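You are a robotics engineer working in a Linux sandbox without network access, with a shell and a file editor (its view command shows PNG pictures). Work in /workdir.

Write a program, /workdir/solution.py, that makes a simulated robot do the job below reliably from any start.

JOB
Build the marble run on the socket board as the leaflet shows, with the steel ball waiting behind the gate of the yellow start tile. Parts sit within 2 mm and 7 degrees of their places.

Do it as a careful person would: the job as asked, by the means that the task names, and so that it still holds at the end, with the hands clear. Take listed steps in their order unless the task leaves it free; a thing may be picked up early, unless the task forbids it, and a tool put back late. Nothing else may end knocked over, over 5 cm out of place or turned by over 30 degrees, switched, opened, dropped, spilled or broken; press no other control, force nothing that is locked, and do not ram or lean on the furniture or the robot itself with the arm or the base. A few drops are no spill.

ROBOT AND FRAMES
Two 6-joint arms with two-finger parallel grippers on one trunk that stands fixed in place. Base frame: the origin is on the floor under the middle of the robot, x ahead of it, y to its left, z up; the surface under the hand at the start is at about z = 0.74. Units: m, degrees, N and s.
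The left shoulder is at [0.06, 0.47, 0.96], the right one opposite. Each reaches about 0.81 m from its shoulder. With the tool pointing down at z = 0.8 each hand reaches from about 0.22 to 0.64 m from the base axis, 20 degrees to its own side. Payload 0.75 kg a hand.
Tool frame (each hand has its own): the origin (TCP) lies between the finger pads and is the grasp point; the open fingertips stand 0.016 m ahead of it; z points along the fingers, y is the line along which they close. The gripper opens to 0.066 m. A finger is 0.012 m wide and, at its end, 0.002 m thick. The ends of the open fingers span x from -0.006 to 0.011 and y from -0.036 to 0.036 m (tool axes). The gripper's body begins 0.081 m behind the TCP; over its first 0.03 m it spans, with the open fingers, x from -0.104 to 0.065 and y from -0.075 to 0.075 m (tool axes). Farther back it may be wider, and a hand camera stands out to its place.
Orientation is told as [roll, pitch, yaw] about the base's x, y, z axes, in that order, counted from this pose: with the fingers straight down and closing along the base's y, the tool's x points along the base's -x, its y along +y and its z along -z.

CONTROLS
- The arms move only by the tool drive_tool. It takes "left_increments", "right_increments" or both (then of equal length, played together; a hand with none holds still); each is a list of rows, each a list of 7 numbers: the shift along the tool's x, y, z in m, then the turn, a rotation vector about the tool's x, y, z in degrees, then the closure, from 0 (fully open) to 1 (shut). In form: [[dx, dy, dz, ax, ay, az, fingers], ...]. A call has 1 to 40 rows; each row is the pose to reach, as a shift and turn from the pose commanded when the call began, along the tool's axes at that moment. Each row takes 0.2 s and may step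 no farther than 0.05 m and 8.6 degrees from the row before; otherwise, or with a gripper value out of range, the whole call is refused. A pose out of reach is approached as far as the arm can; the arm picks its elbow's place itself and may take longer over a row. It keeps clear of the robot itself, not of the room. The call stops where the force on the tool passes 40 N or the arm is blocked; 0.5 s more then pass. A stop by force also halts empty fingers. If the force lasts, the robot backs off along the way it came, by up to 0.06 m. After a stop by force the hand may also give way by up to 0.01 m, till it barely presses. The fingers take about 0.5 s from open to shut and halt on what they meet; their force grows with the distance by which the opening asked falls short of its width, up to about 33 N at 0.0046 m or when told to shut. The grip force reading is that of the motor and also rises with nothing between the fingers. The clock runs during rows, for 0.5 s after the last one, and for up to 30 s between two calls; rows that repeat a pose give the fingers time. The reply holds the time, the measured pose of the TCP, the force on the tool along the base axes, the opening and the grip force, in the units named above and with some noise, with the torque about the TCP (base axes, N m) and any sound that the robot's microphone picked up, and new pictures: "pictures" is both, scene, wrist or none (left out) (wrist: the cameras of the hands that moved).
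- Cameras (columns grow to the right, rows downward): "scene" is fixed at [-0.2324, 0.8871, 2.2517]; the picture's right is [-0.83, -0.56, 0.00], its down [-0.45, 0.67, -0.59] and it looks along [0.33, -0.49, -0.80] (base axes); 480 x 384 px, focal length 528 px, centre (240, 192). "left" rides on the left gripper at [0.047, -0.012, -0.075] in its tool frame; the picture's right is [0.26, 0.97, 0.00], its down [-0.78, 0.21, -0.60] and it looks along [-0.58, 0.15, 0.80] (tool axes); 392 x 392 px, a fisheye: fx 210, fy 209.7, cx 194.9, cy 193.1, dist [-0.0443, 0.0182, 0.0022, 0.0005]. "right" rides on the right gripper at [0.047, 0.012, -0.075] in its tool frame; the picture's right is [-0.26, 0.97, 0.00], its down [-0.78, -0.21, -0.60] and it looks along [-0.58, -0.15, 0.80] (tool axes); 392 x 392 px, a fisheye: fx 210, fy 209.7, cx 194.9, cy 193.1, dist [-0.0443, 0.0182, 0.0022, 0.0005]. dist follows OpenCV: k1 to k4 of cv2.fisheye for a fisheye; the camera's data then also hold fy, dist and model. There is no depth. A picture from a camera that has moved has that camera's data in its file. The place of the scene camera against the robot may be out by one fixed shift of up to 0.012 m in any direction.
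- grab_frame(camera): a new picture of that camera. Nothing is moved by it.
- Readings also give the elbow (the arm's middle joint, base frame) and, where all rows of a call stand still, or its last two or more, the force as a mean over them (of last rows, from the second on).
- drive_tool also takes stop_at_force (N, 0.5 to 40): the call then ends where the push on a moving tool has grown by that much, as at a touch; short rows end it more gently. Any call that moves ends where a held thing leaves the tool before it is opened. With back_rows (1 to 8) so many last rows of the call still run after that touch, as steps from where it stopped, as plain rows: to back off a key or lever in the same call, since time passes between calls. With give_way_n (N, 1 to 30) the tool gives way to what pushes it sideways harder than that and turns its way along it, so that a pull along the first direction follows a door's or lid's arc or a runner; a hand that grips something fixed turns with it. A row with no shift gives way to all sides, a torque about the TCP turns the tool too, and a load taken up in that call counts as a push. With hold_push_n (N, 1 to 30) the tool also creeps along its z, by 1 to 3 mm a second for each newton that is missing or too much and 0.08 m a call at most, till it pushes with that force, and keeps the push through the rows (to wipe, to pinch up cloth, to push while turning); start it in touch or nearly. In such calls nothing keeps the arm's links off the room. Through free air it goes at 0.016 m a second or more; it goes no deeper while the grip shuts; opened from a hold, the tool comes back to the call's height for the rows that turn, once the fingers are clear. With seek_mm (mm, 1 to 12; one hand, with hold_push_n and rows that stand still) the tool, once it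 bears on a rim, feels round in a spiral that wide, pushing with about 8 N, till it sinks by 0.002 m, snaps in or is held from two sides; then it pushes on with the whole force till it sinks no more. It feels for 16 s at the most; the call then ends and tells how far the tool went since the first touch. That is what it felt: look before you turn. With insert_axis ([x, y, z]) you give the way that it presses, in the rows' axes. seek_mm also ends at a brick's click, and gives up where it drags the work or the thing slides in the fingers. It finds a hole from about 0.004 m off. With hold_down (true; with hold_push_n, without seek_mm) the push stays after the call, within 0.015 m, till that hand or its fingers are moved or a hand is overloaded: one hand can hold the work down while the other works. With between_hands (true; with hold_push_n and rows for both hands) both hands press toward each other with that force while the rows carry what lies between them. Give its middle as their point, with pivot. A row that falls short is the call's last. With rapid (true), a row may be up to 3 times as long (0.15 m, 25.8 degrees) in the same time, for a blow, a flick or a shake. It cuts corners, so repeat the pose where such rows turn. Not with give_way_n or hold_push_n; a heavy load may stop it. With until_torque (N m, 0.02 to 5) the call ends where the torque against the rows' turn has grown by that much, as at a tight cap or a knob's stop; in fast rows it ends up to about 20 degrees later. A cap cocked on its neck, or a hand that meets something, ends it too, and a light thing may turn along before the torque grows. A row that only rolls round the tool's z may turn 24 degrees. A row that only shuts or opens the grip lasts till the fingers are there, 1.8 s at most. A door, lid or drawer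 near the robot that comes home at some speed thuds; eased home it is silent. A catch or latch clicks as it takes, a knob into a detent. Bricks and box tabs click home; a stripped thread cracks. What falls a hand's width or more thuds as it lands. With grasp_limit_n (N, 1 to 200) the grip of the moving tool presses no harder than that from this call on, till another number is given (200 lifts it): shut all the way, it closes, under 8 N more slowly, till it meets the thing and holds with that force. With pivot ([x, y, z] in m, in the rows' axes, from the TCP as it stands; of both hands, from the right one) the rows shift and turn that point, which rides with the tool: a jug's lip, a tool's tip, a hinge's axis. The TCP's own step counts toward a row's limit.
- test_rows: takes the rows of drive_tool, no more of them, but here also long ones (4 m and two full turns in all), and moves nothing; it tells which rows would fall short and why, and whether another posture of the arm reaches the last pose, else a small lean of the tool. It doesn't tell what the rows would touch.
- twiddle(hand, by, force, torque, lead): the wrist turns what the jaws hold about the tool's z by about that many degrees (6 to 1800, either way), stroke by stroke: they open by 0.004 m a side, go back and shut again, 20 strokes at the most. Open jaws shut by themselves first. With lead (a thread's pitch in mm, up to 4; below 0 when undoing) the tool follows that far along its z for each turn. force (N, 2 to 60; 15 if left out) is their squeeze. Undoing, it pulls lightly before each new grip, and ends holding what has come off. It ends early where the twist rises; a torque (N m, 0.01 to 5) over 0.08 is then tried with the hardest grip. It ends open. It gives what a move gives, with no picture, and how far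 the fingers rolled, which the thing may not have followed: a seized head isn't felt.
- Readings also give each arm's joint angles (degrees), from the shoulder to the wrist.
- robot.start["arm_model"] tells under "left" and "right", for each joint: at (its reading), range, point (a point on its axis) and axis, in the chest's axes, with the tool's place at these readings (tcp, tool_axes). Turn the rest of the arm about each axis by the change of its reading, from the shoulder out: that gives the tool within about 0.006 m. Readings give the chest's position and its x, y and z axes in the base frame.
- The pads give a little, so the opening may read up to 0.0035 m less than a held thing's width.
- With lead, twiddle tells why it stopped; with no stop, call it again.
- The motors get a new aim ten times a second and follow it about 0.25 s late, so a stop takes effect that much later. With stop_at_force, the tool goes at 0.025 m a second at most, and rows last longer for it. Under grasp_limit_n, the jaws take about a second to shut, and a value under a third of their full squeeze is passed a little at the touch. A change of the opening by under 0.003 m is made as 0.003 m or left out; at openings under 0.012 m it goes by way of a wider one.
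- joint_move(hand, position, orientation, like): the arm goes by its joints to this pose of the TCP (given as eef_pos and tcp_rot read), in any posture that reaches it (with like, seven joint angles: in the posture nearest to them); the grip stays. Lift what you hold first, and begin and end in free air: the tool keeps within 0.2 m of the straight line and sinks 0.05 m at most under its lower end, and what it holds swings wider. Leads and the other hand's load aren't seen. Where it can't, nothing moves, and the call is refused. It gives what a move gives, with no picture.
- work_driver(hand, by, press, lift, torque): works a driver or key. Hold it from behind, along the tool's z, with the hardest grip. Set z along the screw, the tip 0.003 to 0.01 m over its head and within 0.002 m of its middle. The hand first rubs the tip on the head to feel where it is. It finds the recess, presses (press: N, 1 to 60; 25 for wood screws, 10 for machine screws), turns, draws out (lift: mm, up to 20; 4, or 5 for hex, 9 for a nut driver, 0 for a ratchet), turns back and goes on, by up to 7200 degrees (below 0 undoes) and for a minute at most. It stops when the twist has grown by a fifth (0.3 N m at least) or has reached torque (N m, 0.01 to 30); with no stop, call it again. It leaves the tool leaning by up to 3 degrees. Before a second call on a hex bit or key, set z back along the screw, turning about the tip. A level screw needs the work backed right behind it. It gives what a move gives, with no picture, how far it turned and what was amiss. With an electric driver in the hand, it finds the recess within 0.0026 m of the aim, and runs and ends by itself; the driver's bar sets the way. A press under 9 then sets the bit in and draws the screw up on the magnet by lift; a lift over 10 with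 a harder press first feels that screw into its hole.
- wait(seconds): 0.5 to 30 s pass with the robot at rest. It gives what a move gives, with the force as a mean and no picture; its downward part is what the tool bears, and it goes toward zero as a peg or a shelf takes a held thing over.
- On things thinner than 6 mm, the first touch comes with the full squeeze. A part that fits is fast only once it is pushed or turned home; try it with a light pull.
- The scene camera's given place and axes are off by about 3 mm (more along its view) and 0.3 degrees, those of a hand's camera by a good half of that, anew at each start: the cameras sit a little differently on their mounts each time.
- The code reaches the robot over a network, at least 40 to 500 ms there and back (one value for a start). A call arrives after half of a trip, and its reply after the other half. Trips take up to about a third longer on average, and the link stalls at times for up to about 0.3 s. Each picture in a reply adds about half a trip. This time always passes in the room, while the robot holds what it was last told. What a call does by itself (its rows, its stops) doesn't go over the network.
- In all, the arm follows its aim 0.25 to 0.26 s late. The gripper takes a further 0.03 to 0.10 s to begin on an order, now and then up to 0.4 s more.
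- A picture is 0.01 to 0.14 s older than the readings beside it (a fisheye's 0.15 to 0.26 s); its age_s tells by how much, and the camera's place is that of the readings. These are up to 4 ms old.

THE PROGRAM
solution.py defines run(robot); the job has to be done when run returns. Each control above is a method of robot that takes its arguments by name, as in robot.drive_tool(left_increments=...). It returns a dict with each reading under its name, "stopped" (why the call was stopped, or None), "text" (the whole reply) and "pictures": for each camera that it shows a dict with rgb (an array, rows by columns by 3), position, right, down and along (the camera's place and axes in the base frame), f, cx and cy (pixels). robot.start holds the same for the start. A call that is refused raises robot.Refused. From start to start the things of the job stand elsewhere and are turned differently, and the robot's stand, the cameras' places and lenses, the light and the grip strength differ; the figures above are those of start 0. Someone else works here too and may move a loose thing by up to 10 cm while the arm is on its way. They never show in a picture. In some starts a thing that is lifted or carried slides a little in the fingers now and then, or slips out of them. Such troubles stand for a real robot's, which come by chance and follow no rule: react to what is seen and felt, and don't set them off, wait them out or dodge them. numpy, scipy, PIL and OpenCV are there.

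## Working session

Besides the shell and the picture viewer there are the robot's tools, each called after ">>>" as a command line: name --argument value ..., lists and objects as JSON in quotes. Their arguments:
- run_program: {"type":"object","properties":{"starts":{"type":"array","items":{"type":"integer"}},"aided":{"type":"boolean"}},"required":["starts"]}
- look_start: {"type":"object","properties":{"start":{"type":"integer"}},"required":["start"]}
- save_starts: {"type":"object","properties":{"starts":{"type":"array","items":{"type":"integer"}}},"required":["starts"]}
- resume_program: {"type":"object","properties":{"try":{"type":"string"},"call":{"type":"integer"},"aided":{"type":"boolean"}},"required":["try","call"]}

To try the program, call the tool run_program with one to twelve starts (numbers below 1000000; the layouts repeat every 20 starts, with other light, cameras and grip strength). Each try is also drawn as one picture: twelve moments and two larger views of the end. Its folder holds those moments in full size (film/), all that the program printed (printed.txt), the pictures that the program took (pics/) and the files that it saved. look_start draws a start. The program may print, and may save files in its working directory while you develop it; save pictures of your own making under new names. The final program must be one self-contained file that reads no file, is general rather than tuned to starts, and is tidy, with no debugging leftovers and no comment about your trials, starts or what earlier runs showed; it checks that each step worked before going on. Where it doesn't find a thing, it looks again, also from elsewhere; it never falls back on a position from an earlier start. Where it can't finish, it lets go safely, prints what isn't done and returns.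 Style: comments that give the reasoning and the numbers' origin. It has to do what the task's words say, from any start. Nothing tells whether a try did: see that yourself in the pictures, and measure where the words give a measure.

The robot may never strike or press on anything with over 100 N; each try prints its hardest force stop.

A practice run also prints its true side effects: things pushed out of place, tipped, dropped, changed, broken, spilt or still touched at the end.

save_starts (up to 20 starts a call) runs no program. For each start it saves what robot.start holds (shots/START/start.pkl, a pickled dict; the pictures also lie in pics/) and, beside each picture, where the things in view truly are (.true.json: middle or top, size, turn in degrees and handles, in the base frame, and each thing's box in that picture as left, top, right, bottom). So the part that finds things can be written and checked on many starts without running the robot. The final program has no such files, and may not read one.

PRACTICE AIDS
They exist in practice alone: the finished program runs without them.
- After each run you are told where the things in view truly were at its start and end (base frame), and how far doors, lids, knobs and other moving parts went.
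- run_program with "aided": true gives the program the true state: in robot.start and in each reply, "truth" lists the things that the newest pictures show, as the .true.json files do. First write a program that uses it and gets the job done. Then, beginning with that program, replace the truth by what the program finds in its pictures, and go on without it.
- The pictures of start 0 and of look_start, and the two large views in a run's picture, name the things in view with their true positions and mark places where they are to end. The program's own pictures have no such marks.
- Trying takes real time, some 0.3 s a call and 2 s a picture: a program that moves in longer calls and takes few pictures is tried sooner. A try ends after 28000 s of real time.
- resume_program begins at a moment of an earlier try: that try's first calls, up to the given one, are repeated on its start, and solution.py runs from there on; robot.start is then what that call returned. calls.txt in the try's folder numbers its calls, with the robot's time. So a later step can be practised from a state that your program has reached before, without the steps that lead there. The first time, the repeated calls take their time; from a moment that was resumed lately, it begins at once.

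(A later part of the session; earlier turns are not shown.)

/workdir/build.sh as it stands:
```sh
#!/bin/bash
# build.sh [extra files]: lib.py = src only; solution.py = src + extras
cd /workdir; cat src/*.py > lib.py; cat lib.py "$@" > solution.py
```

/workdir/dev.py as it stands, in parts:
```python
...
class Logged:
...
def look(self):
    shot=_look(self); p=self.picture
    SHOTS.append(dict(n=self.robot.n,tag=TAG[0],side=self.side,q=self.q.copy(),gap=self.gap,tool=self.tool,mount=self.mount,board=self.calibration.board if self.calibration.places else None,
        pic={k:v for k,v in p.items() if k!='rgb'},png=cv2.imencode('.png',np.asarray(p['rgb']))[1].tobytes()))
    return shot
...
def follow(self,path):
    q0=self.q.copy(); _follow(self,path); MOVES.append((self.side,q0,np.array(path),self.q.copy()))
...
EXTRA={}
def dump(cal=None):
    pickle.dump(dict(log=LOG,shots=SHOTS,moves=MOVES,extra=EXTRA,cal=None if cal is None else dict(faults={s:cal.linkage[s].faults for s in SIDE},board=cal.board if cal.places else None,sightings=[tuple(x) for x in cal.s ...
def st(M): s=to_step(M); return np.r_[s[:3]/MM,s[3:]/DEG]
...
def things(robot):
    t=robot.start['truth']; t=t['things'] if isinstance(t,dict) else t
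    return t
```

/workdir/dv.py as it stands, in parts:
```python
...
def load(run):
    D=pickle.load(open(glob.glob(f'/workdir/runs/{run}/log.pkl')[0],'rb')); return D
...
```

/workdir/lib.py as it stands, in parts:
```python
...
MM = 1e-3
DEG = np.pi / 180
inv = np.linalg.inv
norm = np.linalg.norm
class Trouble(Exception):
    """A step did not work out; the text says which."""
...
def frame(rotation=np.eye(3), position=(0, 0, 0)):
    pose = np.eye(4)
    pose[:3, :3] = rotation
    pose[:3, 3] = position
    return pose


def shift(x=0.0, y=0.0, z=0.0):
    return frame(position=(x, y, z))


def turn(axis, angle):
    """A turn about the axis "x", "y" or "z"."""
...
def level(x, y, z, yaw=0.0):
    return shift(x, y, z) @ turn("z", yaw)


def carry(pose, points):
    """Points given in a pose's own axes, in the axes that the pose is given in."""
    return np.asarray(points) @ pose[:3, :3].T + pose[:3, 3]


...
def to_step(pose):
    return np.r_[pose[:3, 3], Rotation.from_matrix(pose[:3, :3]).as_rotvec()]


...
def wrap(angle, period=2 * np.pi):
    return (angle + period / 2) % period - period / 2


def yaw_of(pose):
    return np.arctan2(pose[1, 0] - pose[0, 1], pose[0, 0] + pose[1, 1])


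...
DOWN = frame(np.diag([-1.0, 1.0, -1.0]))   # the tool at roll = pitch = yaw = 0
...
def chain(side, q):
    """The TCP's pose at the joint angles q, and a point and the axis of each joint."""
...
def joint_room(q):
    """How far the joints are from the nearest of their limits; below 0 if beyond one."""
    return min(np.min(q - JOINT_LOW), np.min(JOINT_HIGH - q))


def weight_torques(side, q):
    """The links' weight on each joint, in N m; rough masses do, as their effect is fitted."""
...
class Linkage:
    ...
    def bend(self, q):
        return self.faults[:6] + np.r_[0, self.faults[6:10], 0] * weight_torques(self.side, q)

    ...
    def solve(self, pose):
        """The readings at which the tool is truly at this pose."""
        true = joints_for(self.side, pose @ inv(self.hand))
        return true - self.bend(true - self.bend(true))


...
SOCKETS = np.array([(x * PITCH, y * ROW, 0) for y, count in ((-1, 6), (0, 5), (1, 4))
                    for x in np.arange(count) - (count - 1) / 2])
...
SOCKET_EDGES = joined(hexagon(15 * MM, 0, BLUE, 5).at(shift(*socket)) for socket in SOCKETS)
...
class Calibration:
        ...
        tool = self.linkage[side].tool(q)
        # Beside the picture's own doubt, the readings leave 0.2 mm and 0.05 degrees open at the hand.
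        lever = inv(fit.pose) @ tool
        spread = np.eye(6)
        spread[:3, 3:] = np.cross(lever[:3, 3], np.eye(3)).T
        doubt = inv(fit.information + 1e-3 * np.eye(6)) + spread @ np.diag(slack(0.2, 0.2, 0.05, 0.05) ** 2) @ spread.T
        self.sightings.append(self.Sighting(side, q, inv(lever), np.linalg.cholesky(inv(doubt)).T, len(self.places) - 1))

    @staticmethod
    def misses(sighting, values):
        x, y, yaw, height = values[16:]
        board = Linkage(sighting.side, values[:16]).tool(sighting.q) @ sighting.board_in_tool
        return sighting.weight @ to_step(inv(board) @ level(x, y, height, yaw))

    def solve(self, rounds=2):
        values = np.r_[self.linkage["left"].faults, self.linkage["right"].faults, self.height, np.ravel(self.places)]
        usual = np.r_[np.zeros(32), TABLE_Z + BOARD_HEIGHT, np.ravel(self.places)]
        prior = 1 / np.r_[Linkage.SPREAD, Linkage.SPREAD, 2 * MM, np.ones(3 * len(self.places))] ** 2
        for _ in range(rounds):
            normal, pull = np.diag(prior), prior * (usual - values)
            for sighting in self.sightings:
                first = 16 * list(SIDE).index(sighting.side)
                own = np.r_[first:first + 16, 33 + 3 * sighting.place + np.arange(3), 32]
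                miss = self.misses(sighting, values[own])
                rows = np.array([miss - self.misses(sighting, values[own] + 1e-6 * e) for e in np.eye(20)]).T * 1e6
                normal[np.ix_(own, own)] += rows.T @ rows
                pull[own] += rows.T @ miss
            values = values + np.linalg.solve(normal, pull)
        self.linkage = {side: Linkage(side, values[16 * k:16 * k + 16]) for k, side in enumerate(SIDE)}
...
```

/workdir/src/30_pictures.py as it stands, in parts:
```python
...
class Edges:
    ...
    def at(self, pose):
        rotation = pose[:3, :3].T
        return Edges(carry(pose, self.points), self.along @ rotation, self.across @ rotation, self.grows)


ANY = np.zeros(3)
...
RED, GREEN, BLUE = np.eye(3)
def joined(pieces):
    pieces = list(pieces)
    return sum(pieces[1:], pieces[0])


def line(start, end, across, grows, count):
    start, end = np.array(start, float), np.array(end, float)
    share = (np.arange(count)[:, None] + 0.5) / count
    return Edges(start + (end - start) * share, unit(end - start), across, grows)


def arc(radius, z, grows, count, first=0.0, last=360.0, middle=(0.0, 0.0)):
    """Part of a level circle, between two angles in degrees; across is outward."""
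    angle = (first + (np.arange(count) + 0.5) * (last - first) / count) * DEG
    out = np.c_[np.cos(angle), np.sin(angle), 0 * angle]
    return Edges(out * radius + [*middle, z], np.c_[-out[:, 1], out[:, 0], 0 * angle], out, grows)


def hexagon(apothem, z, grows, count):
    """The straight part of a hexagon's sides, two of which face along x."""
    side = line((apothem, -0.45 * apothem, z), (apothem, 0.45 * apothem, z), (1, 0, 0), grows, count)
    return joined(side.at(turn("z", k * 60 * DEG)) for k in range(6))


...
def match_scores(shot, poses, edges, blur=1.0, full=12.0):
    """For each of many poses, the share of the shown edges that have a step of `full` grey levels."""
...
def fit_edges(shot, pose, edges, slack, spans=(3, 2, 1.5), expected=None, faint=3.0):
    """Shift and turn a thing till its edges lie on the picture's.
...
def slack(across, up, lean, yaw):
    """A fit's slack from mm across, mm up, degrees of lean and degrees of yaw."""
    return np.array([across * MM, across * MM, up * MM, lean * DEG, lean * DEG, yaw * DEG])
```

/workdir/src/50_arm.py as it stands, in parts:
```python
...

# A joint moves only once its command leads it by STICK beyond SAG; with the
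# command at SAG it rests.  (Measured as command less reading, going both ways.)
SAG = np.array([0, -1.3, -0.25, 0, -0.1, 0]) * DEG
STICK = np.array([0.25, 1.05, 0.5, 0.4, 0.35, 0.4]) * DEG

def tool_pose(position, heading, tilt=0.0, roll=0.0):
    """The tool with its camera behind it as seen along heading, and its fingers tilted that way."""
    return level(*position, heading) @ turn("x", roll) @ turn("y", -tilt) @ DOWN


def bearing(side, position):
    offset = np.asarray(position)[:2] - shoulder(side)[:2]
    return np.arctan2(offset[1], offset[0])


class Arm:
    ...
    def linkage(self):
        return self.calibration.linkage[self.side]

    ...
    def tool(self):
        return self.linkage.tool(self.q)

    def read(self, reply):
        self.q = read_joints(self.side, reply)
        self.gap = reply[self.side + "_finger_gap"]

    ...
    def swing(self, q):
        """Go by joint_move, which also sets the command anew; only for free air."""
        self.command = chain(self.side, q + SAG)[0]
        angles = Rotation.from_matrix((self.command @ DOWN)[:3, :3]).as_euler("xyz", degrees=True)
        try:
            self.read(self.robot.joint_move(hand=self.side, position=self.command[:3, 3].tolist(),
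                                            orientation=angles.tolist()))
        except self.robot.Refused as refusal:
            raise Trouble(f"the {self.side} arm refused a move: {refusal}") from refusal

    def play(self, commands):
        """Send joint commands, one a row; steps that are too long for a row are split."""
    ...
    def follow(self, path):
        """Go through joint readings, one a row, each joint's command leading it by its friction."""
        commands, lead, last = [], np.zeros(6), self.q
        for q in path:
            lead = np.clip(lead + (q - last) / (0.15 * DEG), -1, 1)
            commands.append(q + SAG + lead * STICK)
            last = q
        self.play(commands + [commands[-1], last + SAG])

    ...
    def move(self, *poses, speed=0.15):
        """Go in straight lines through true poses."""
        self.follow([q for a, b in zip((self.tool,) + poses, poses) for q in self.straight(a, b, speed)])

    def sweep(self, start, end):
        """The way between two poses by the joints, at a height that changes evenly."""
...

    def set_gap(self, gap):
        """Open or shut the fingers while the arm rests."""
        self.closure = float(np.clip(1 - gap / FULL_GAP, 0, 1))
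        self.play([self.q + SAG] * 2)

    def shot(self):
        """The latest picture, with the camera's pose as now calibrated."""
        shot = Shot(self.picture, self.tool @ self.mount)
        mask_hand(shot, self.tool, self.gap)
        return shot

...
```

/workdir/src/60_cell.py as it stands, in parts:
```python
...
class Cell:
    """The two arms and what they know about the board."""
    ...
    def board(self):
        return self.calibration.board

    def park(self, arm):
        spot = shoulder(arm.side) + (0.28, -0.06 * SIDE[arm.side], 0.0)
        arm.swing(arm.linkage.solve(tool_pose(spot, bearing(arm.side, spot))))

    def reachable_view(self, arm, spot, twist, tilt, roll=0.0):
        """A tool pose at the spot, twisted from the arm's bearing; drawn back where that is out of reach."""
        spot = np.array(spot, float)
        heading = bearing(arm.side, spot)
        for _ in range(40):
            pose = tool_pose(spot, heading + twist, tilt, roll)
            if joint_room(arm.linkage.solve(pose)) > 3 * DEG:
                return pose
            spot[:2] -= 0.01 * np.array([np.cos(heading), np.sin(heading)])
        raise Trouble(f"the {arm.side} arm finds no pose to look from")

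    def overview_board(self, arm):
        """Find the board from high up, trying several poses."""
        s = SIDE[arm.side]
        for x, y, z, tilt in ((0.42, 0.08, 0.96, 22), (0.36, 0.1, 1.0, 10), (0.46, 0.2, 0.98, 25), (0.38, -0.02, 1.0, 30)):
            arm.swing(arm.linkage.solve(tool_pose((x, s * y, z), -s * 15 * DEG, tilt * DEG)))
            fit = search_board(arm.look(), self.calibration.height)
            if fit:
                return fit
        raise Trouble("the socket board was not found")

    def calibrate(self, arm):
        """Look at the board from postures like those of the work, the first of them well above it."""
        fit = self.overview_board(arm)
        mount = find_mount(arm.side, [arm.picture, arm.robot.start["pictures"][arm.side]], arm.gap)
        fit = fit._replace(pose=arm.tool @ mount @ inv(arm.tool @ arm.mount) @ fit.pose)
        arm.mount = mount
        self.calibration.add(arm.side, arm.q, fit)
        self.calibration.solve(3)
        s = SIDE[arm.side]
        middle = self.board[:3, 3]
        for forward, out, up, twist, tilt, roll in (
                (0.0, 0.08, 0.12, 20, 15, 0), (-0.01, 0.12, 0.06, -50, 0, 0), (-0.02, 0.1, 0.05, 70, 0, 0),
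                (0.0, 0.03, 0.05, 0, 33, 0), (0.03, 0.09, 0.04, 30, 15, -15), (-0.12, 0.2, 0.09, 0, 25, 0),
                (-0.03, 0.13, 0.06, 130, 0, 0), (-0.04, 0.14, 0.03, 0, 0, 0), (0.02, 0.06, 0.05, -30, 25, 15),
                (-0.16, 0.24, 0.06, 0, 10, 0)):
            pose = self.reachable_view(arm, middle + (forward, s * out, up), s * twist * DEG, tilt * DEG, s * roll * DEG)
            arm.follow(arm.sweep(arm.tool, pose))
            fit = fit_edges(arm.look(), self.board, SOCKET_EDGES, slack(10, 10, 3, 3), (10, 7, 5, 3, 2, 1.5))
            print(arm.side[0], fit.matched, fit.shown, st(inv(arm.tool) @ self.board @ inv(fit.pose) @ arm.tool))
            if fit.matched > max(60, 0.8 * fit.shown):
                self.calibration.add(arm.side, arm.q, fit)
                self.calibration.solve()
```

```bash
cd /workdir && python3 - <<'EOF'
s=open('src/50_arm.py').read()
a=s.index('# A joint moves only'); b=s.index('def tool_pose')
s=s[:a]+'''def resting(side, q):
    """The command at which the joints rest at q; they sag in proportion to their load."""
    return q - np.array([0, 0.18, 0.075, 0.6, 0.6, 0]) * DEG * weight_torques(side, q)


def stiction(side, q):
    """How far beyond that a command must lead for a joint to move (command less reading, going both ways)."""
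    return np.array([0.18, 0.38 + 0.095 * weight_torques(side, q)[1], 0.47, 0.33, 0.28, 0.35]) * DEG


'''+s[b:]
s=s.replace("chain(self.side, q + SAG)[0]","chain(self.side, resting(self.side, q))[0]")
s=s.replace("commands.append(q + SAG + lead * STICK)","commands.append(resting(self.side, q) + lead * stiction(self.side, q))")
s=s.replace("[commands[-1], last + SAG]","[commands[-1], resting(self.side, last)]").replace("[self.q + SAG] * 2","[resting(self.side, self.q)] * 2")
s=s.replace('''    def set_gap(''','''    def lever(self, point):
        """How a point that rides with the tool shifts and turns with each joint."""
        _, points, axes = chain(self.side, self.q + self.linkage.bend(self.q))
        return np.r_[np.cross(axes, point - points).T, axes.T]

    def line_up(self, held, goal, within, tries=12):
        """Bring what rides on the tool (held) to where lowering the shoulder alone takes it to the goal.

        The joints move in jerks of about 0.2 degrees.  That is 2 mm from the shoulder
        but 0.6 mm from the wrist, so the wrist is nudged till a jerk lands well.
        """
        for _ in range(tries):
            now = self.tool @ held
            lever = self.lever(now[:3, 3])
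            miss = np.r_[(goal - now)[:3, 3], to_step(goal @ inv(now))[3:]]
            miss -= lever[:, 1] * miss[2] / lever[2, 1]
            if np.all(np.array([norm(miss[:2]), norm(miss[3:5]), abs(miss[5])]) < within):
                return True
            others = lever[:, [0, 2, 3, 4, 5]] - np.outer(lever[:, 1], lever[2, [0, 2, 3, 4, 5]]) / lever[2, 1]
            weights = 1 / np.array([within[0], within[0], 1, within[1], within[1], within[2]])
            best = np.inf, None
            for used in itertools.product((0, 1), repeat=5):
                rows = others * weights[:, None] * used
                step = np.linalg.lstsq(rows, miss * weights, rcond=1e-6)[0]
                scatter = rows * np.array([0.08, 0.2, 0.12, 0.18, 0.16]) * DEG
                left = norm(rows @ step - miss * weights) ** 2 + 0.5 * norm(scatter) ** 2
                if any(used) and left < best[0]:
                    best = left, np.insert(step, 1, 0.0)
            step, stick = best[1], stiction(self.side, self.q)
            far = np.abs(step) > 0.3 * DEG
            rest = resting(self.side, self.q + np.where(far, step, 0))
            push = np.where(far, stick, np.maximum(np.abs(step) / 0.22, 1.3 * stick)) * np.sign(np.round(step, 6))
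            self.play([rest + push] * (2 if far.any() else 1) + [rest])
        return False

    def lower(self, depth, speed=0.02):
        """Lower the hand by the shoulder alone, so that the other joints stay as they were lined up."""
        angle = -depth / self.lever(self.tool[:3, 3])[2, 1]
        rows = 1 + int(abs(depth) / (0.2 * speed))
        self.follow([self.q + np.eye(6)[1] * angle * (k + 1) / rows for k in range(rows)])

    def set_gap(''')
open('src/50_arm.py','w').write(s)
s=open('src/60_cell.py').read()
a=s.index('    def reachable_view'); b=s.index('    def overview_board')
s=s[:a]+'''    @staticmethod
    def reachable_view(arm, spot, twist, tilt, roll=0.0):
        """A tool pose at the spot, twisted from the arm's bearing; drawn back or righted as far as the arm needs."""
        heading = bearing(arm.side, spot)
        changes = sorted(itertools.product(range(25), range(9)), key=lambda change: change[0] + 2 * change[1])
        for back, righted in changes:
            position = spot - 0.01 * back * np.array([np.cos(heading), np.sin(heading), 0])
            pose = tool_pose(position, heading + twist, tilt - 5 * DEG * righted, roll)
            if joint_room(arm.linkage.solve(pose)) > 2 * DEG:
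                return pose
        raise Trouble(f"the {arm.side} arm finds no pose to look from")

'''+s[b:]
a=s.index('                (0.0, 0.08, 0.12'); b=s.index('            pose = self.reachable_view')
s=s[:a]+'''                (0.0, 0.08, 0.12, 20, 15, 0), (-0.01, 0.12, 0.06, -50, 0, 0), (-0.02, 0.1, 0.05, 90, 0, 0),
                (0.0, 0.03, 0.05, 0, 33, 0), (0.03, 0.09, 0.04, 30, 15, -15), (-0.14, 0.22, 0.07, 0, 15, 0)):
'''+s[b:]
s=s.replace("            print(arm.side[0], fit.matched, fit.shown, st(inv(arm.tool) @ self.board @ inv(fit.pose) @ arm.tool))\n","")
open('src/60_cell.py','w').write(s)
EOF
cat > src/45_parts.py <<'EOF'
# --------------------------------------------------------------------------
# The parts.  Sizes are in mm here, fitted to hand pictures from several sides.
# A riser's or tile's origin is the middle of the face that it stands on, above its peg.
# --------------------------------------------------------------------------

STOREY = 10 * MM    # the body of a riser or tile
PEG = 3 * MM


def mm_line(start, end, count, across=(0, 1, 0), grows=ANY):
    return line(np.array(start) * MM, np.array(end) * MM, across, grows, count)


def mm_arc(radius, z, count, first=0.0, last=360.0, middle=(0, 0), grows=ANY):
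    return arc(radius * MM, z * MM, grows, count, first, last, np.array(middle) * MM)


def pocket_edges(port):
    """The top of the 13.6 mm wide pocket that takes a rail's end."""
    return joined(mm_line((23, y, 10), (28.3, y, 10), 3) for y in (-6.8, 6.8)).at(turn("z", port * DEG))


class Kind:
    """What a part looks like and how it can be held."""

    name = ""
    radius = 29.7 * MM
    top = STOREY
    period = 2 * np.pi    # after this turn it looks and fits the same
    ports = ()            # directions of its pockets, in degrees
    rim = inner = None    # edges that fix its place; edges that fix its turn

    def edges(self, eye):
        """Its edges, for a camera at this point of its own axes."""
        return self.rim + self.inner


class Riser(Kind):
    name = "teal riser"
    radius = 22.5 * MM
    period = 60 * DEG
    rim = mm_arc(22.5, 10, 36, grows=-RED) + mm_arc(20.4, 10, 36, grows=RED)   # the white ring
    inner = hexagon(14.9 * MM, STOREY, ANY, 5)


class Bend(Kind):
    name = "white bend tile"
    ports = (180, 60)
    rim = mm_arc(29.7, 10, 32, 196, 404) + mm_arc(29.7, 10, 14, 76, 164)
    inner = joined([pocket_edges(180), pocket_edges(60)]
                   + [mm_arc(36.95 + side, 10, 12, 272, 328, (-21.33, 36.95)) for side in (-6.66, 6.66)])


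class Catch(Kind):
    name = "orange catch tile"
    ports = (180,)
    rim = mm_arc(29.7, 10, 44, -164, 164) + mm_arc(19.2, 10, 28, -155, 155)
    inner = joined(mm_line((-19, y, 10), (-28.3, y, 10), 7) for y in (-6.8, 6.8))


class Start(Kind):
    name = "yellow start tile"
    top = 23.5 * MM   # its button
    ports = (0,)
    rim = mm_arc(29.7, 16, 24, 92, 268) + mm_arc(29.7, 10, 9, 16, 76) + mm_arc(29.7, 10, 9, -76, -16)
    inner = joined([pocket_edges(0), mm_arc(6.6, 16, 6, 90, 270, (-15.5, 0)), mm_arc(5.9, 23.5, 12, middle=(-10, -17))]
                   + [mm_line((1.75, 8 * s, 16), (1.75, 28.5 * s, 16), 6, (1, 0, 0))
                      + mm_line((-14, 6.6 * s, 16), (1, 6.6 * s, 16), 5)
                      + mm_line((8, 6 * s, 10), (21, 6.8 * s, 10), 4) for s in (-1, 1)])


RISER, BEND, CATCH, START = Riser(), Bend(), Catch(), Start()


def edges_for(shot, kind, pose):
    return kind.edges(carry(inv(pose), shot.eye[:3, 3]))


def locate(shot, kind, guess, reach=0.0, any_yaw=False, loose=slack(3, 1, 3, 10)):
    """Fit a part near a guess: first its place by its rim, then its turn, then all together."""
    pose = guess
    if reach:
        ticks = np.arange(-reach, reach + 1e-6, 1 * MM)
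        tries = [guess @ shift(x, y) for x in ticks for y in ticks]
        pose = tries[np.argmax(match_scores(shot, tries, kind.rim, full=25))]
        pose = fit_edges(shot, pose, kind.rim, loose, (3, 2)).pose
    if any_yaw:
        tries = [pose @ turn("z", yaw) for yaw in np.arange(0, kind.period, 2 * DEG)]
        pose = tries[np.argmax(match_scores(shot, tries, edges_for(shot, kind, pose)))]
    expected = frame((guess @ turn("z", yaw_of(inv(guess) @ pose)))[:3, :3], np.r_[pose[:2, 3], guess[2, 3]])
    return fit_edges(shot, pose, edges_for(shot, kind, pose), loose, expected=expected)


EOF
cat > x4.py <<'EOF'
PINCH=shift(3.6*MM,0,16.3*MM)
def grasp_pose(part,heading,tilt,h=None):
    h=4*MM+2*MM*np.sin(abs(tilt)) if h is None else h
    return part@level(0,0,h,heading-yaw_of(part))@turn('y',-tilt)@DOWN@inv(PINCH)
def run(robot):
    robot=Logged(robot); c=Cell(robot); a,R=c.arms['left'],c.arms['right']
    try:
        c.park(R); TAG[0]='cal'; c.calibrate(a)
        T=things(robot); b=[t for t in T if 'board' in t['name']][0]; EXTRA['truth']=T
        G=c.board@inv(level(*b['centre'][:2],.756,b['yaw']*DEG))
        t=[t for t in T if 'riser' in t['name']][3]; P=G@level(*t['centre'][:2],.747,t['yaw']*DEG)
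        seat=c.board@shift(*SOCKETS[1]); hd=bearing('left',seat[:3,3]); tilt=10*DEG
        h0=bearing('left',P[:3,3]); h0+=wrap(hd-yaw_of(seat)+yaw_of(P)-h0,60*DEG)
        def pick(P,h0,search=True):
            g=grasp_pose(P,h0,tilt); a.follow(a.sweep(a.tool,shift(z=.02)@g)); TAG[0]='pre'
            f=locate(a.look(),RISER,P,4*MM,search); P=f.pose; g=grasp_pose(P,h0,tilt); a.move(g,speed=.05); e=st(inv(g)@a.tool)
            a.set_gap(0); a.move(shift(z=.015)@a.tool,speed=.05); TAG[0]='held'; s=a.look()
            f2=locate(s,RISER,a.tool@inv(g)@P,3*MM,loose=slack(3,3,5,5)); print('pick',f.matched,f.shown,'miss',e[:3],'gap',a.gap,f2.matched,f2.shown,'held',st(inv(a.tool@inv(g)@P)@f2.pose))
            return inv(a.tool)@f2.pose
        def rel(guess,tag):
            TAG[0]=tag; s=a.look(); f=locate(s,RISER,guess,3*MM,loose=slack(3,3,5,5)); s.blocks=[(f.pose[:2,3],.025,f.pose[2,3]-.003,f.pose[2,3]+.011)]
            fb=fit_edges(s,c.board,SOCKET_EDGES,slack(1,1,.2,.2)); d=inv(fb.pose@shift(*SOCKETS[1]))@f.pose
            d=d@turn('z',wrap(yaw_of(d),60*DEG)-yaw_of(d)); return f.pose,st(d),fb.pose
        held=pick(P,h0); a.move(shift(z=.02)@a.tool)
        def goal(dx,dy,dyaw,B):
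            g=B@shift(*SOCKETS[1])@level(dx*MM,dy*MM,PEG,dyaw*DEG); y=wrap(yaw_of(a.tool@held)+hd-yaw_of(a.tool@DOWN)-yaw_of(g),2*np.pi)
            return g@turn('z',y-wrap(y,60*DEG))
        a.follow(a.sweep(a.tool,shift(z=.02)@goal(0,0,0,c.board)@inv(held)))
        B=c.board; W=np.array([.35*MM,1*DEG,1*DEG])
        for dx,dy,dyaw in ((0,0,0),(1,0,0),(0,1,0),(-1.5,0,0),(0,-1.5,0),(2,0,0),(0,2.2,0),(-3,0,0),(0,0,4),(0,0,8),(0,0,14)):
            g=goal(dx,dy,dyaw,B); a.move(shift(z=4*MM)@g@inv(held),speed=.05); n=robot.n
            p,d0,B=rel(a.tool@held,'above'); held=inv(a.tool)@p; g=goal(dx,dy,dyaw,B)
            ok=a.line_up(held,g,W); n=robot.n-n-1; q0=a.q.copy()
            a.lower((a.tool@held)[2,3]-g[2,3]+PEG+5*MM); p,d1,_=rel(a.tool@held,'pressed')
            print('press',dx,dy,dyaw,ok,n,'seen',d1,'read',st(inv(B@shift(*SOCKETS[1]))@a.tool@held)[:3],'dq',np.round((a.q-q0)/DEG,2).tolist(),'slip',st(inv(a.tool@held)@p)[2:5])
            a.move(shift(z=9*MM)@a.tool,speed=.05)
        for dx,dy,dyaw in ((0,0,0),(1,0,0),(0,-1.5,0),(2,0,0),(0,0,7)):
            g=goal(dx,dy,dyaw,B); a.move(shift(z=1.5*MM)@g@inv(held),speed=.05)
            p,d0,B=rel(a.tool@held,'above'); held=inv(a.tool)@p; g=shift(z=(p[2,3]-B[2,3]-PEG))@goal(dx,dy,dyaw,B)
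            ok=a.line_up(held,g,W); d0=st(inv(B@shift(*SOCKETS[1]))@a.tool@held)[:3]
            a.set_gap(.058); p,d1,_=rel(shift(z=-3*MM)@a.tool@held,'dropped'); print('drop',dx,dy,dyaw,ok,d0,'->',d1)
            held=pick(p,hd,False)
    except Exception: traceback.print_exc()
    finally: dump(c.calibration)
EOF
./build.sh dev.py x4.py
```

```text
(no output)
```

>>> run_program --starts '[20,45]' --aided true

```text
start 20: the program ran to its end; ended at 255 s after 236 calls; force stops 0; side effects: run riser4 is still touched; picture: runs/009_start20/film.png
truly, at the start (base frame, m): socket board middle [0.489, 0.025, 0.748], turned -94.0 degrees; teal riser middle [0.352, 0.409, 0.75], turned -83.0 degrees; teal riser middle [0.352, 0.321, 0.75], turned -101.0 degrees; teal riser middle [0.424, 0.409, 0.75], turned -70.0 degrees; teal riser middle [0.424, 0.321, 0.75], turned -87.0 degrees; teal riser middle [0.496, 0.409, 0.75], turned -106.0 degrees; teal riser middle [0.496, 0.321, 0.75], turned -78.0 degrees; teal riser middle [0.591, 0.423, 0.751], turned -98.0 degrees; teal riser middle [0.565, 0.341, 0.75], turned 95.0 degrees; yellow start tile middle [0.347, -0.361, 0.754], turned -13.0 degrees; white bend tile middle [0.436, -0.25, 0.751], turned 77.0 degrees; white bend tile middle [0.445, -0.357, 0.751], turned 12.0 degrees; orange catch tile middle [0.342, -0.254, 0.751], turned -123.0 degrees; short track rail middle [0.504, -0.249, 0.754], turned -88.0 degrees; long track rail middle [0.552, -0.299, 0.754], turned -88.0 degrees; short track rail middle [0.508, -0.353, 0.754], turned -88.0 degrees
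truly, at the end (base frame, m): socket board middle [0.489, 0.028, 0.748], turned -95.0 degrees; teal riser middle [0.352, 0.409, 0.75], turned -83.0 degrees; teal riser middle [0.352, 0.321, 0.75], turned -101.0 degrees; teal riser middle [0.424, 0.409, 0.75], turned -70.0 degrees; teal riser middle [0.445, 0.122, 0.771], turned -93.0 degrees; teal riser middle [0.496, 0.409, 0.75], turned -106.0 degrees; teal riser middle [0.496, 0.321, 0.75], turned -78.0 degrees; teal riser middle [0.591, 0.423, 0.751], turned -98.0 degrees; teal riser middle [0.565, 0.341, 0.75], turned 95.0 degrees; yellow start tile middle [0.347, -0.361, 0.754], turned -13.0 degrees; white bend tile middle [0.436, -0.25, 0.751], turned 77.0 degrees; white bend tile middle [0.445, -0.357, 0.751], turned 12.0 degrees; orange catch tile middle [0.342, -0.254, 0.751], turned -123.0 degrees; short track rail middle [0.504, -0.249, 0.754], turned -88.0 degrees; long track rail middle [0.552, -0.299, 0.754], turned -88.0 degrees; short track rail middle [0.508, -0.353, 0.754], turned -88.0 degrees
pick 99 102 miss [ 0.6 -0.1 -1.3] gap 0.044 77 87 held [ 0.6  0.5 -1.1  0.2 -0.5 -0.4]
press 0 0 0 True 2 seen [-0.2 -0.5  2.6 -0.5 -0.1 -0.5] read [-0.2 -0.3  2.4] dq [0.03, 0.65, 0.02, -0.14, 0.08, 0.31] slip [ 0.  -0.4  0.1]
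press 1 0 0 False 12 seen [ 0.  -0.8  0.8 -0.3  0.3 -0.3] read [-0.  -0.9  0.8] dq [0.06, 0.95, -0.06, -0.13, -0.03, 0.07] slip [ 0.  -0.5  0.1]
press 0 1 0 True 5 seen [-0.3 -0.4  2.8 -0.3 -0.2 -0.1] read [-0.5  0.   2.7] dq [-0.01, 0.62, 0.16, 0.06, 0.09, -0.07] slip [-0.1 -0.3 -0.2]
press -1.5 0 0 True 2 seen [-1.2  0.4  3.4 -0.2  0.2 -0.9] read [-1.2  0.8  3.5] dq [0.0, 0.53, -0.05, 0.04, -0.07, -0.02] slip [-0.1 -0.4 -0.2]
press 0 -1.5 0 False 12 seen [-0.3 -1.4  3.  -0.9 -0.1  0. ] read [-0.1 -1.5  2.8] dq [-0.02, 0.35, -0.15, 0.04, -0.06, -0.03] slip [ 0.1 -0.8  0.7]
press 2 0 0 True 7 seen [ 2.4  0.6  3.7 -0.6 -0.2 -0.3] read [2.2 0.9 3.8] dq [0.0, 0.81, -0.23, 0.18, 0.2, -0.11] slip [-0.2 -0.  -0.3]
press 0 2.2 0 True 3 seen [ 1.   2.8  3.5  0.1 -0.2 -0.3] read [0.9 2.7 3.7] dq [-0.01, 0.25, -0.02, -0.01, -0.13, 0.1] slip [-0.1 -0.2 -0.1]
press -3 0 0 True 5 seen [-2.8  0.7  3.7 -0.4 -0.7 -0.7] read [-2.8  1.   3.5] dq [0.08, 0.24, -0.14, -0.11, -0.01, 0.37] slip [ 0.1 -0.1  0.1]
press 0 0 4 True 7 seen [ 0.7  1.3  3.8  0.  -0.7  3.4] read [0.9 1.4 4.1] dq [-0.03, 0.57, -0.04, 0.19, -0.27, -0.04] slip [-0.  -0.  -0.1]
press 0 0 8 True 6 seen [ 0.9 -0.2  3.6  0.1 -0.6  8.3] read [ 0.7 -0.   3.6] dq [-0.02, 0.42, -0.06, -0.09, 0.04, 0.02] slip [-0.   0.1 -0.2]
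press 0 0 14 True 9 seen [ 0.2  1.2  3.8  0.8 -1.  13.6] read [-0.2  1.1  3.6] dq [0.11, 0.46, -0.38, -0.1, 0.39, 0.18] slip [-0.1  0.2 -0.2]
drop 0 0 0 False [0.  0.2 4.4] -> [-0.1 -0.2  0.1  0.2 -0.6  0.1]
pick 101 102 miss [ 0.1  0.3 -1.2] gap 0.044 75 87 held [-0.5 -0.8 -1.1  0.4  0.   0.5]
drop 1 0 0 False [ 1.3 -0.3  6.2] -> [ 0.3 -0.1  0.2 -0.1 -0.4 -1. ]
pick 98 102 miss [1.2 0.4 0.4] gap 0.044 72 85 held [ 0.1 -0.1  0.9  0.3  0.   0.1]
drop 0 -1.5 0 True [ 0.1 -1.   4.1] -> [ 0.1  0.1  0.1  0.1 -0.6 -0.6]
pick 98 102 miss [-0.3  0.9  1.9] gap 0.044 70 86 held [-0.4 -0.7  2.2  0.4 -0.2 -1.1]
drop 2 0 0 False [ 1.9 -0.3  5.2] -> [ 0.1 -0.  -0.1  0.3 -0.5 -0.1]
pick 99 102 miss [-0.3  0.3 -0.3] gap 0.044 72 86 held [-0.4 -0.8  0.4 -0.3  0.2  1.1]
drop 0 0 7 True [-0.2  0.   5.8] -> [ 0.1 -0.2  0.1  0.2 -0.2  3.6]
pick 99 102 miss [-0.   1.8  0.9] gap 0.044 72 86 held [ 0.1 -0.3  1.3 -0.1 -0.2 -1.5]

start 45: the program ran to its end; ended at 208 s after 211 calls; force stops 0; side effects: run riser4 is still touched; picture: runs/009_start45/film.png
truly, at the start (base frame, m): socket board middle [0.442, 0.001, 0.748], turned -101.0 degrees; teal riser middle [0.302, 0.359, 0.75], turned -83.0 degrees; teal riser middle [0.302, 0.271, 0.75], turned -101.0 degrees; teal riser middle [0.374, 0.359, 0.75], turned -70.0 degrees; teal riser middle [0.374, 0.271, 0.75], turned -87.0 degrees; teal riser middle [0.446, 0.359, 0.75], turned -106.0 degrees; teal riser middle [0.446, 0.271, 0.75], turned -78.0 degrees; teal riser middle [0.518, 0.359, 0.75], turned -95.0 degrees; teal riser middle [0.518, 0.271, 0.75], turned -66.0 degrees; yellow start tile middle [0.295, -0.386, 0.754], turned -17.0 degrees; white bend tile middle [0.392, -0.281, 0.751],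 turned 73.0 degrees; white bend tile middle [0.393, -0.389, 0.751], turned 8.0 degrees; orange catch tile middle [0.298, -0.278, 0.751], turned -127.0 degrees; short track rail middle [0.46, -0.285, 0.754], turned -92.0 degrees; long track rail middle [0.504, -0.338, 0.754], turned -92.0 degrees; short track rail middle [0.457, -0.389, 0.754], turned -92.0 degrees
truly, at the end (base frame, m): socket board middle [0.441, 0.005, 0.748], turned -101.0 degrees; teal riser middle [0.302, 0.359, 0.75], turned -83.0 degrees; teal riser middle [0.302, 0.271, 0.75], turned -101.0 degrees; teal riser middle [0.374, 0.359, 0.75], turned -70.0 degrees; teal riser middle [0.405, 0.105, 0.777], turned -96.0 degrees; teal riser middle [0.446, 0.359, 0.75], turned -106.0 degrees; teal riser middle [0.446, 0.271, 0.75], turned -78.0 degrees; teal riser middle [0.518, 0.359, 0.75], turned -95.0 degrees; teal riser middle [0.518, 0.271, 0.75], turned -66.0 degrees; yellow start tile middle [0.295, -0.386, 0.754], turned -17.0 degrees; white bend tile middle [0.392, -0.281, 0.751], turned 73.0 degrees; white bend tile middle [0.393, -0.389, 0.751], turned 8.0 degrees; orange catch tile middle [0.298, -0.278, 0.751], turned -127.0 degrees; short track rail middle [0.46, -0.285, 0.754], turned -92.0 degrees; long track rail middle [0.504, -0.338, 0.754], turned -92.0 degrees; short track rail middle [0.457, -0.389, 0.754], turned -92.0 degrees
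pick 100 102 miss [ 1.1  0.3 -0.9] gap 0.044 88 89 held [ 0.9  1.1 -1.1  0.7 -0.4 -0.7]
press 0 0 0 True 2 seen [ 0.  -0.5  0.5 -0.  -0.5  0.8] read [ 0.1 -0.5  0.5] dq [-0.01, 0.77, -0.06, -0.09, -0.18, 0.03] slip [ 0.   0.3 -0.2]
press 1 0 0 True 4 seen [ 1.6 -0.4  3.5  0.2 -0.5  0.5] read [ 1.5 -0.4  3.5] dq [0.0, 0.66, -0.1, -0.16, 0.12, 0.11] slip [-0.  -0.4 -0.2]
press 0 1 0 True 1 seen [ 0.6  1.6  3.3  0.6 -0.8 -0.6] read [0.4 1.5 3.3] dq [0.02, 0.59, 0.04, -0.08, -0.14, 0.05] slip [-0.1  0.8 -0.6]
press -1.5 0 0 False 12 seen [-0.9 -0.6  3.3  0.7 -0.8  0.4] read [-1.5 -0.2  3.2] dq [-0.02, 0.26, 0.02, -0.08, 0.02, 0.06] slip [ 0.1 -0.2  0.3]
press 0 -1.5 0 True 5 seen [-0.1 -1.1  2.8 -0.3  0.2 -0. ] read [-0.4 -1.   2.9] dq [0.01, 1.01, -0.04, 0.12, -0.05, -0.04] slip [-0.  -0.3 -0.4]
press 2 0 0 True 1 seen [ 1.  -0.1  3.4 -0.1 -0.2 -0.1] read [ 1.9 -0.5  3.4] dq [-0.03, 0.7, -0.05, 0.02, 0.19, -0.02] slip [-0.1  0.2 -0.2]
press 0 2.2 0 True 10 seen [-0.   1.6  3.5  0.3 -0.6 -0.1] read [-0.2  1.8  3.1] dq [-0.03, 0.84, -0.08, 0.01, 0.17, -0.02] slip [ 0.1  0.5 -0.5]
press -3 0 0 True 2 seen [-2.3 -0.2  3.4  0.1 -0.3  0.3] read [-2.6 -0.1  3.2] dq [-0.0, 0.37, -0.05, -0.09, 0.02, 0.03] slip [-0.1 -0.4  0.3]
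press 0 0 4 True 3 seen [ 0.2 -0.3  1.1 -0.5  0.5  3.7] read [ 0.  -0.1  0.8] dq [-0.02, 0.98, -0.11, 0.04, 0.01, 0.07] slip [ 0.  -0.1  0. ]
press 0 0 8 True 2 seen [ 0.  -0.5  2.9 -0.4  0.1  8.1] read [ 0.1 -0.3  2.8] dq [-0.02, 0.27, -0.13, -0.04, 0.17, 0.04] slip [ 0.  -0.1 -0.1]
press 0 0 14 True 4 seen [ 0.1 -0.4  3.   0.  -0.3 13.4] read [0.4 0.2 3.1] dq [-0.02, 0.79, -0.16, 0.08, 0.08, 0.0] slip [-0.1 -0.7  0. ]
drop 0 0 0 True [ 0.1 -0.   5. ] -> [ 0.2 -0.1  0.2  0.3 -0.5 -2.2]
pick 94 102 miss [ 0.9 -0.5 -1. ] gap 0.0442 76 88 held [ 0.6  0.5 -0.4 -0.  -0.4  0.3]
drop 1 0 0 True [ 1.1 -0.2  5.6] -> [-0.  -0.5  0.4 -0.1 -0.5  0.7]
pick 95 102 miss [ 0.1  1.2 -0.5] gap 0.044 73 88 held [ 0.3  0.2 -0.   0.1 -0.4 -1.1]
drop 0 -1.5 0 False [ 0.5 -2.4  6.5] -> [ 0.2 -2.3  2.7 -5.7 -0.5  1.5]
pick 97 102 miss [ 0.7  0.1 -1.2] gap 0.044 76 89 held [ 0.8  0.7 -0.4  0.4 -0.6 -0.8]
drop 2 0 0 True [ 1.9 -0.1  3.8] -> [-0.1 -0.6  0.3  0.1 -0.4 -0.8]
pick 97 102 miss [ 0.1  1.  -1.5] gap 0.044 75 88 held [ 0.8  1.  -1.2  1.  -0.9 -0.3]
drop 0 0 7 True [0.2 0.8 7.6] -> [-0.8 -0.9  2.3 -1.8  4.4  4.1]
pick 96 102 miss [ 0.2  0.7 -0.8] gap 0.0438 71 86 held [-0.2  0.   0.1  2.1  0.5  0.5]
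```

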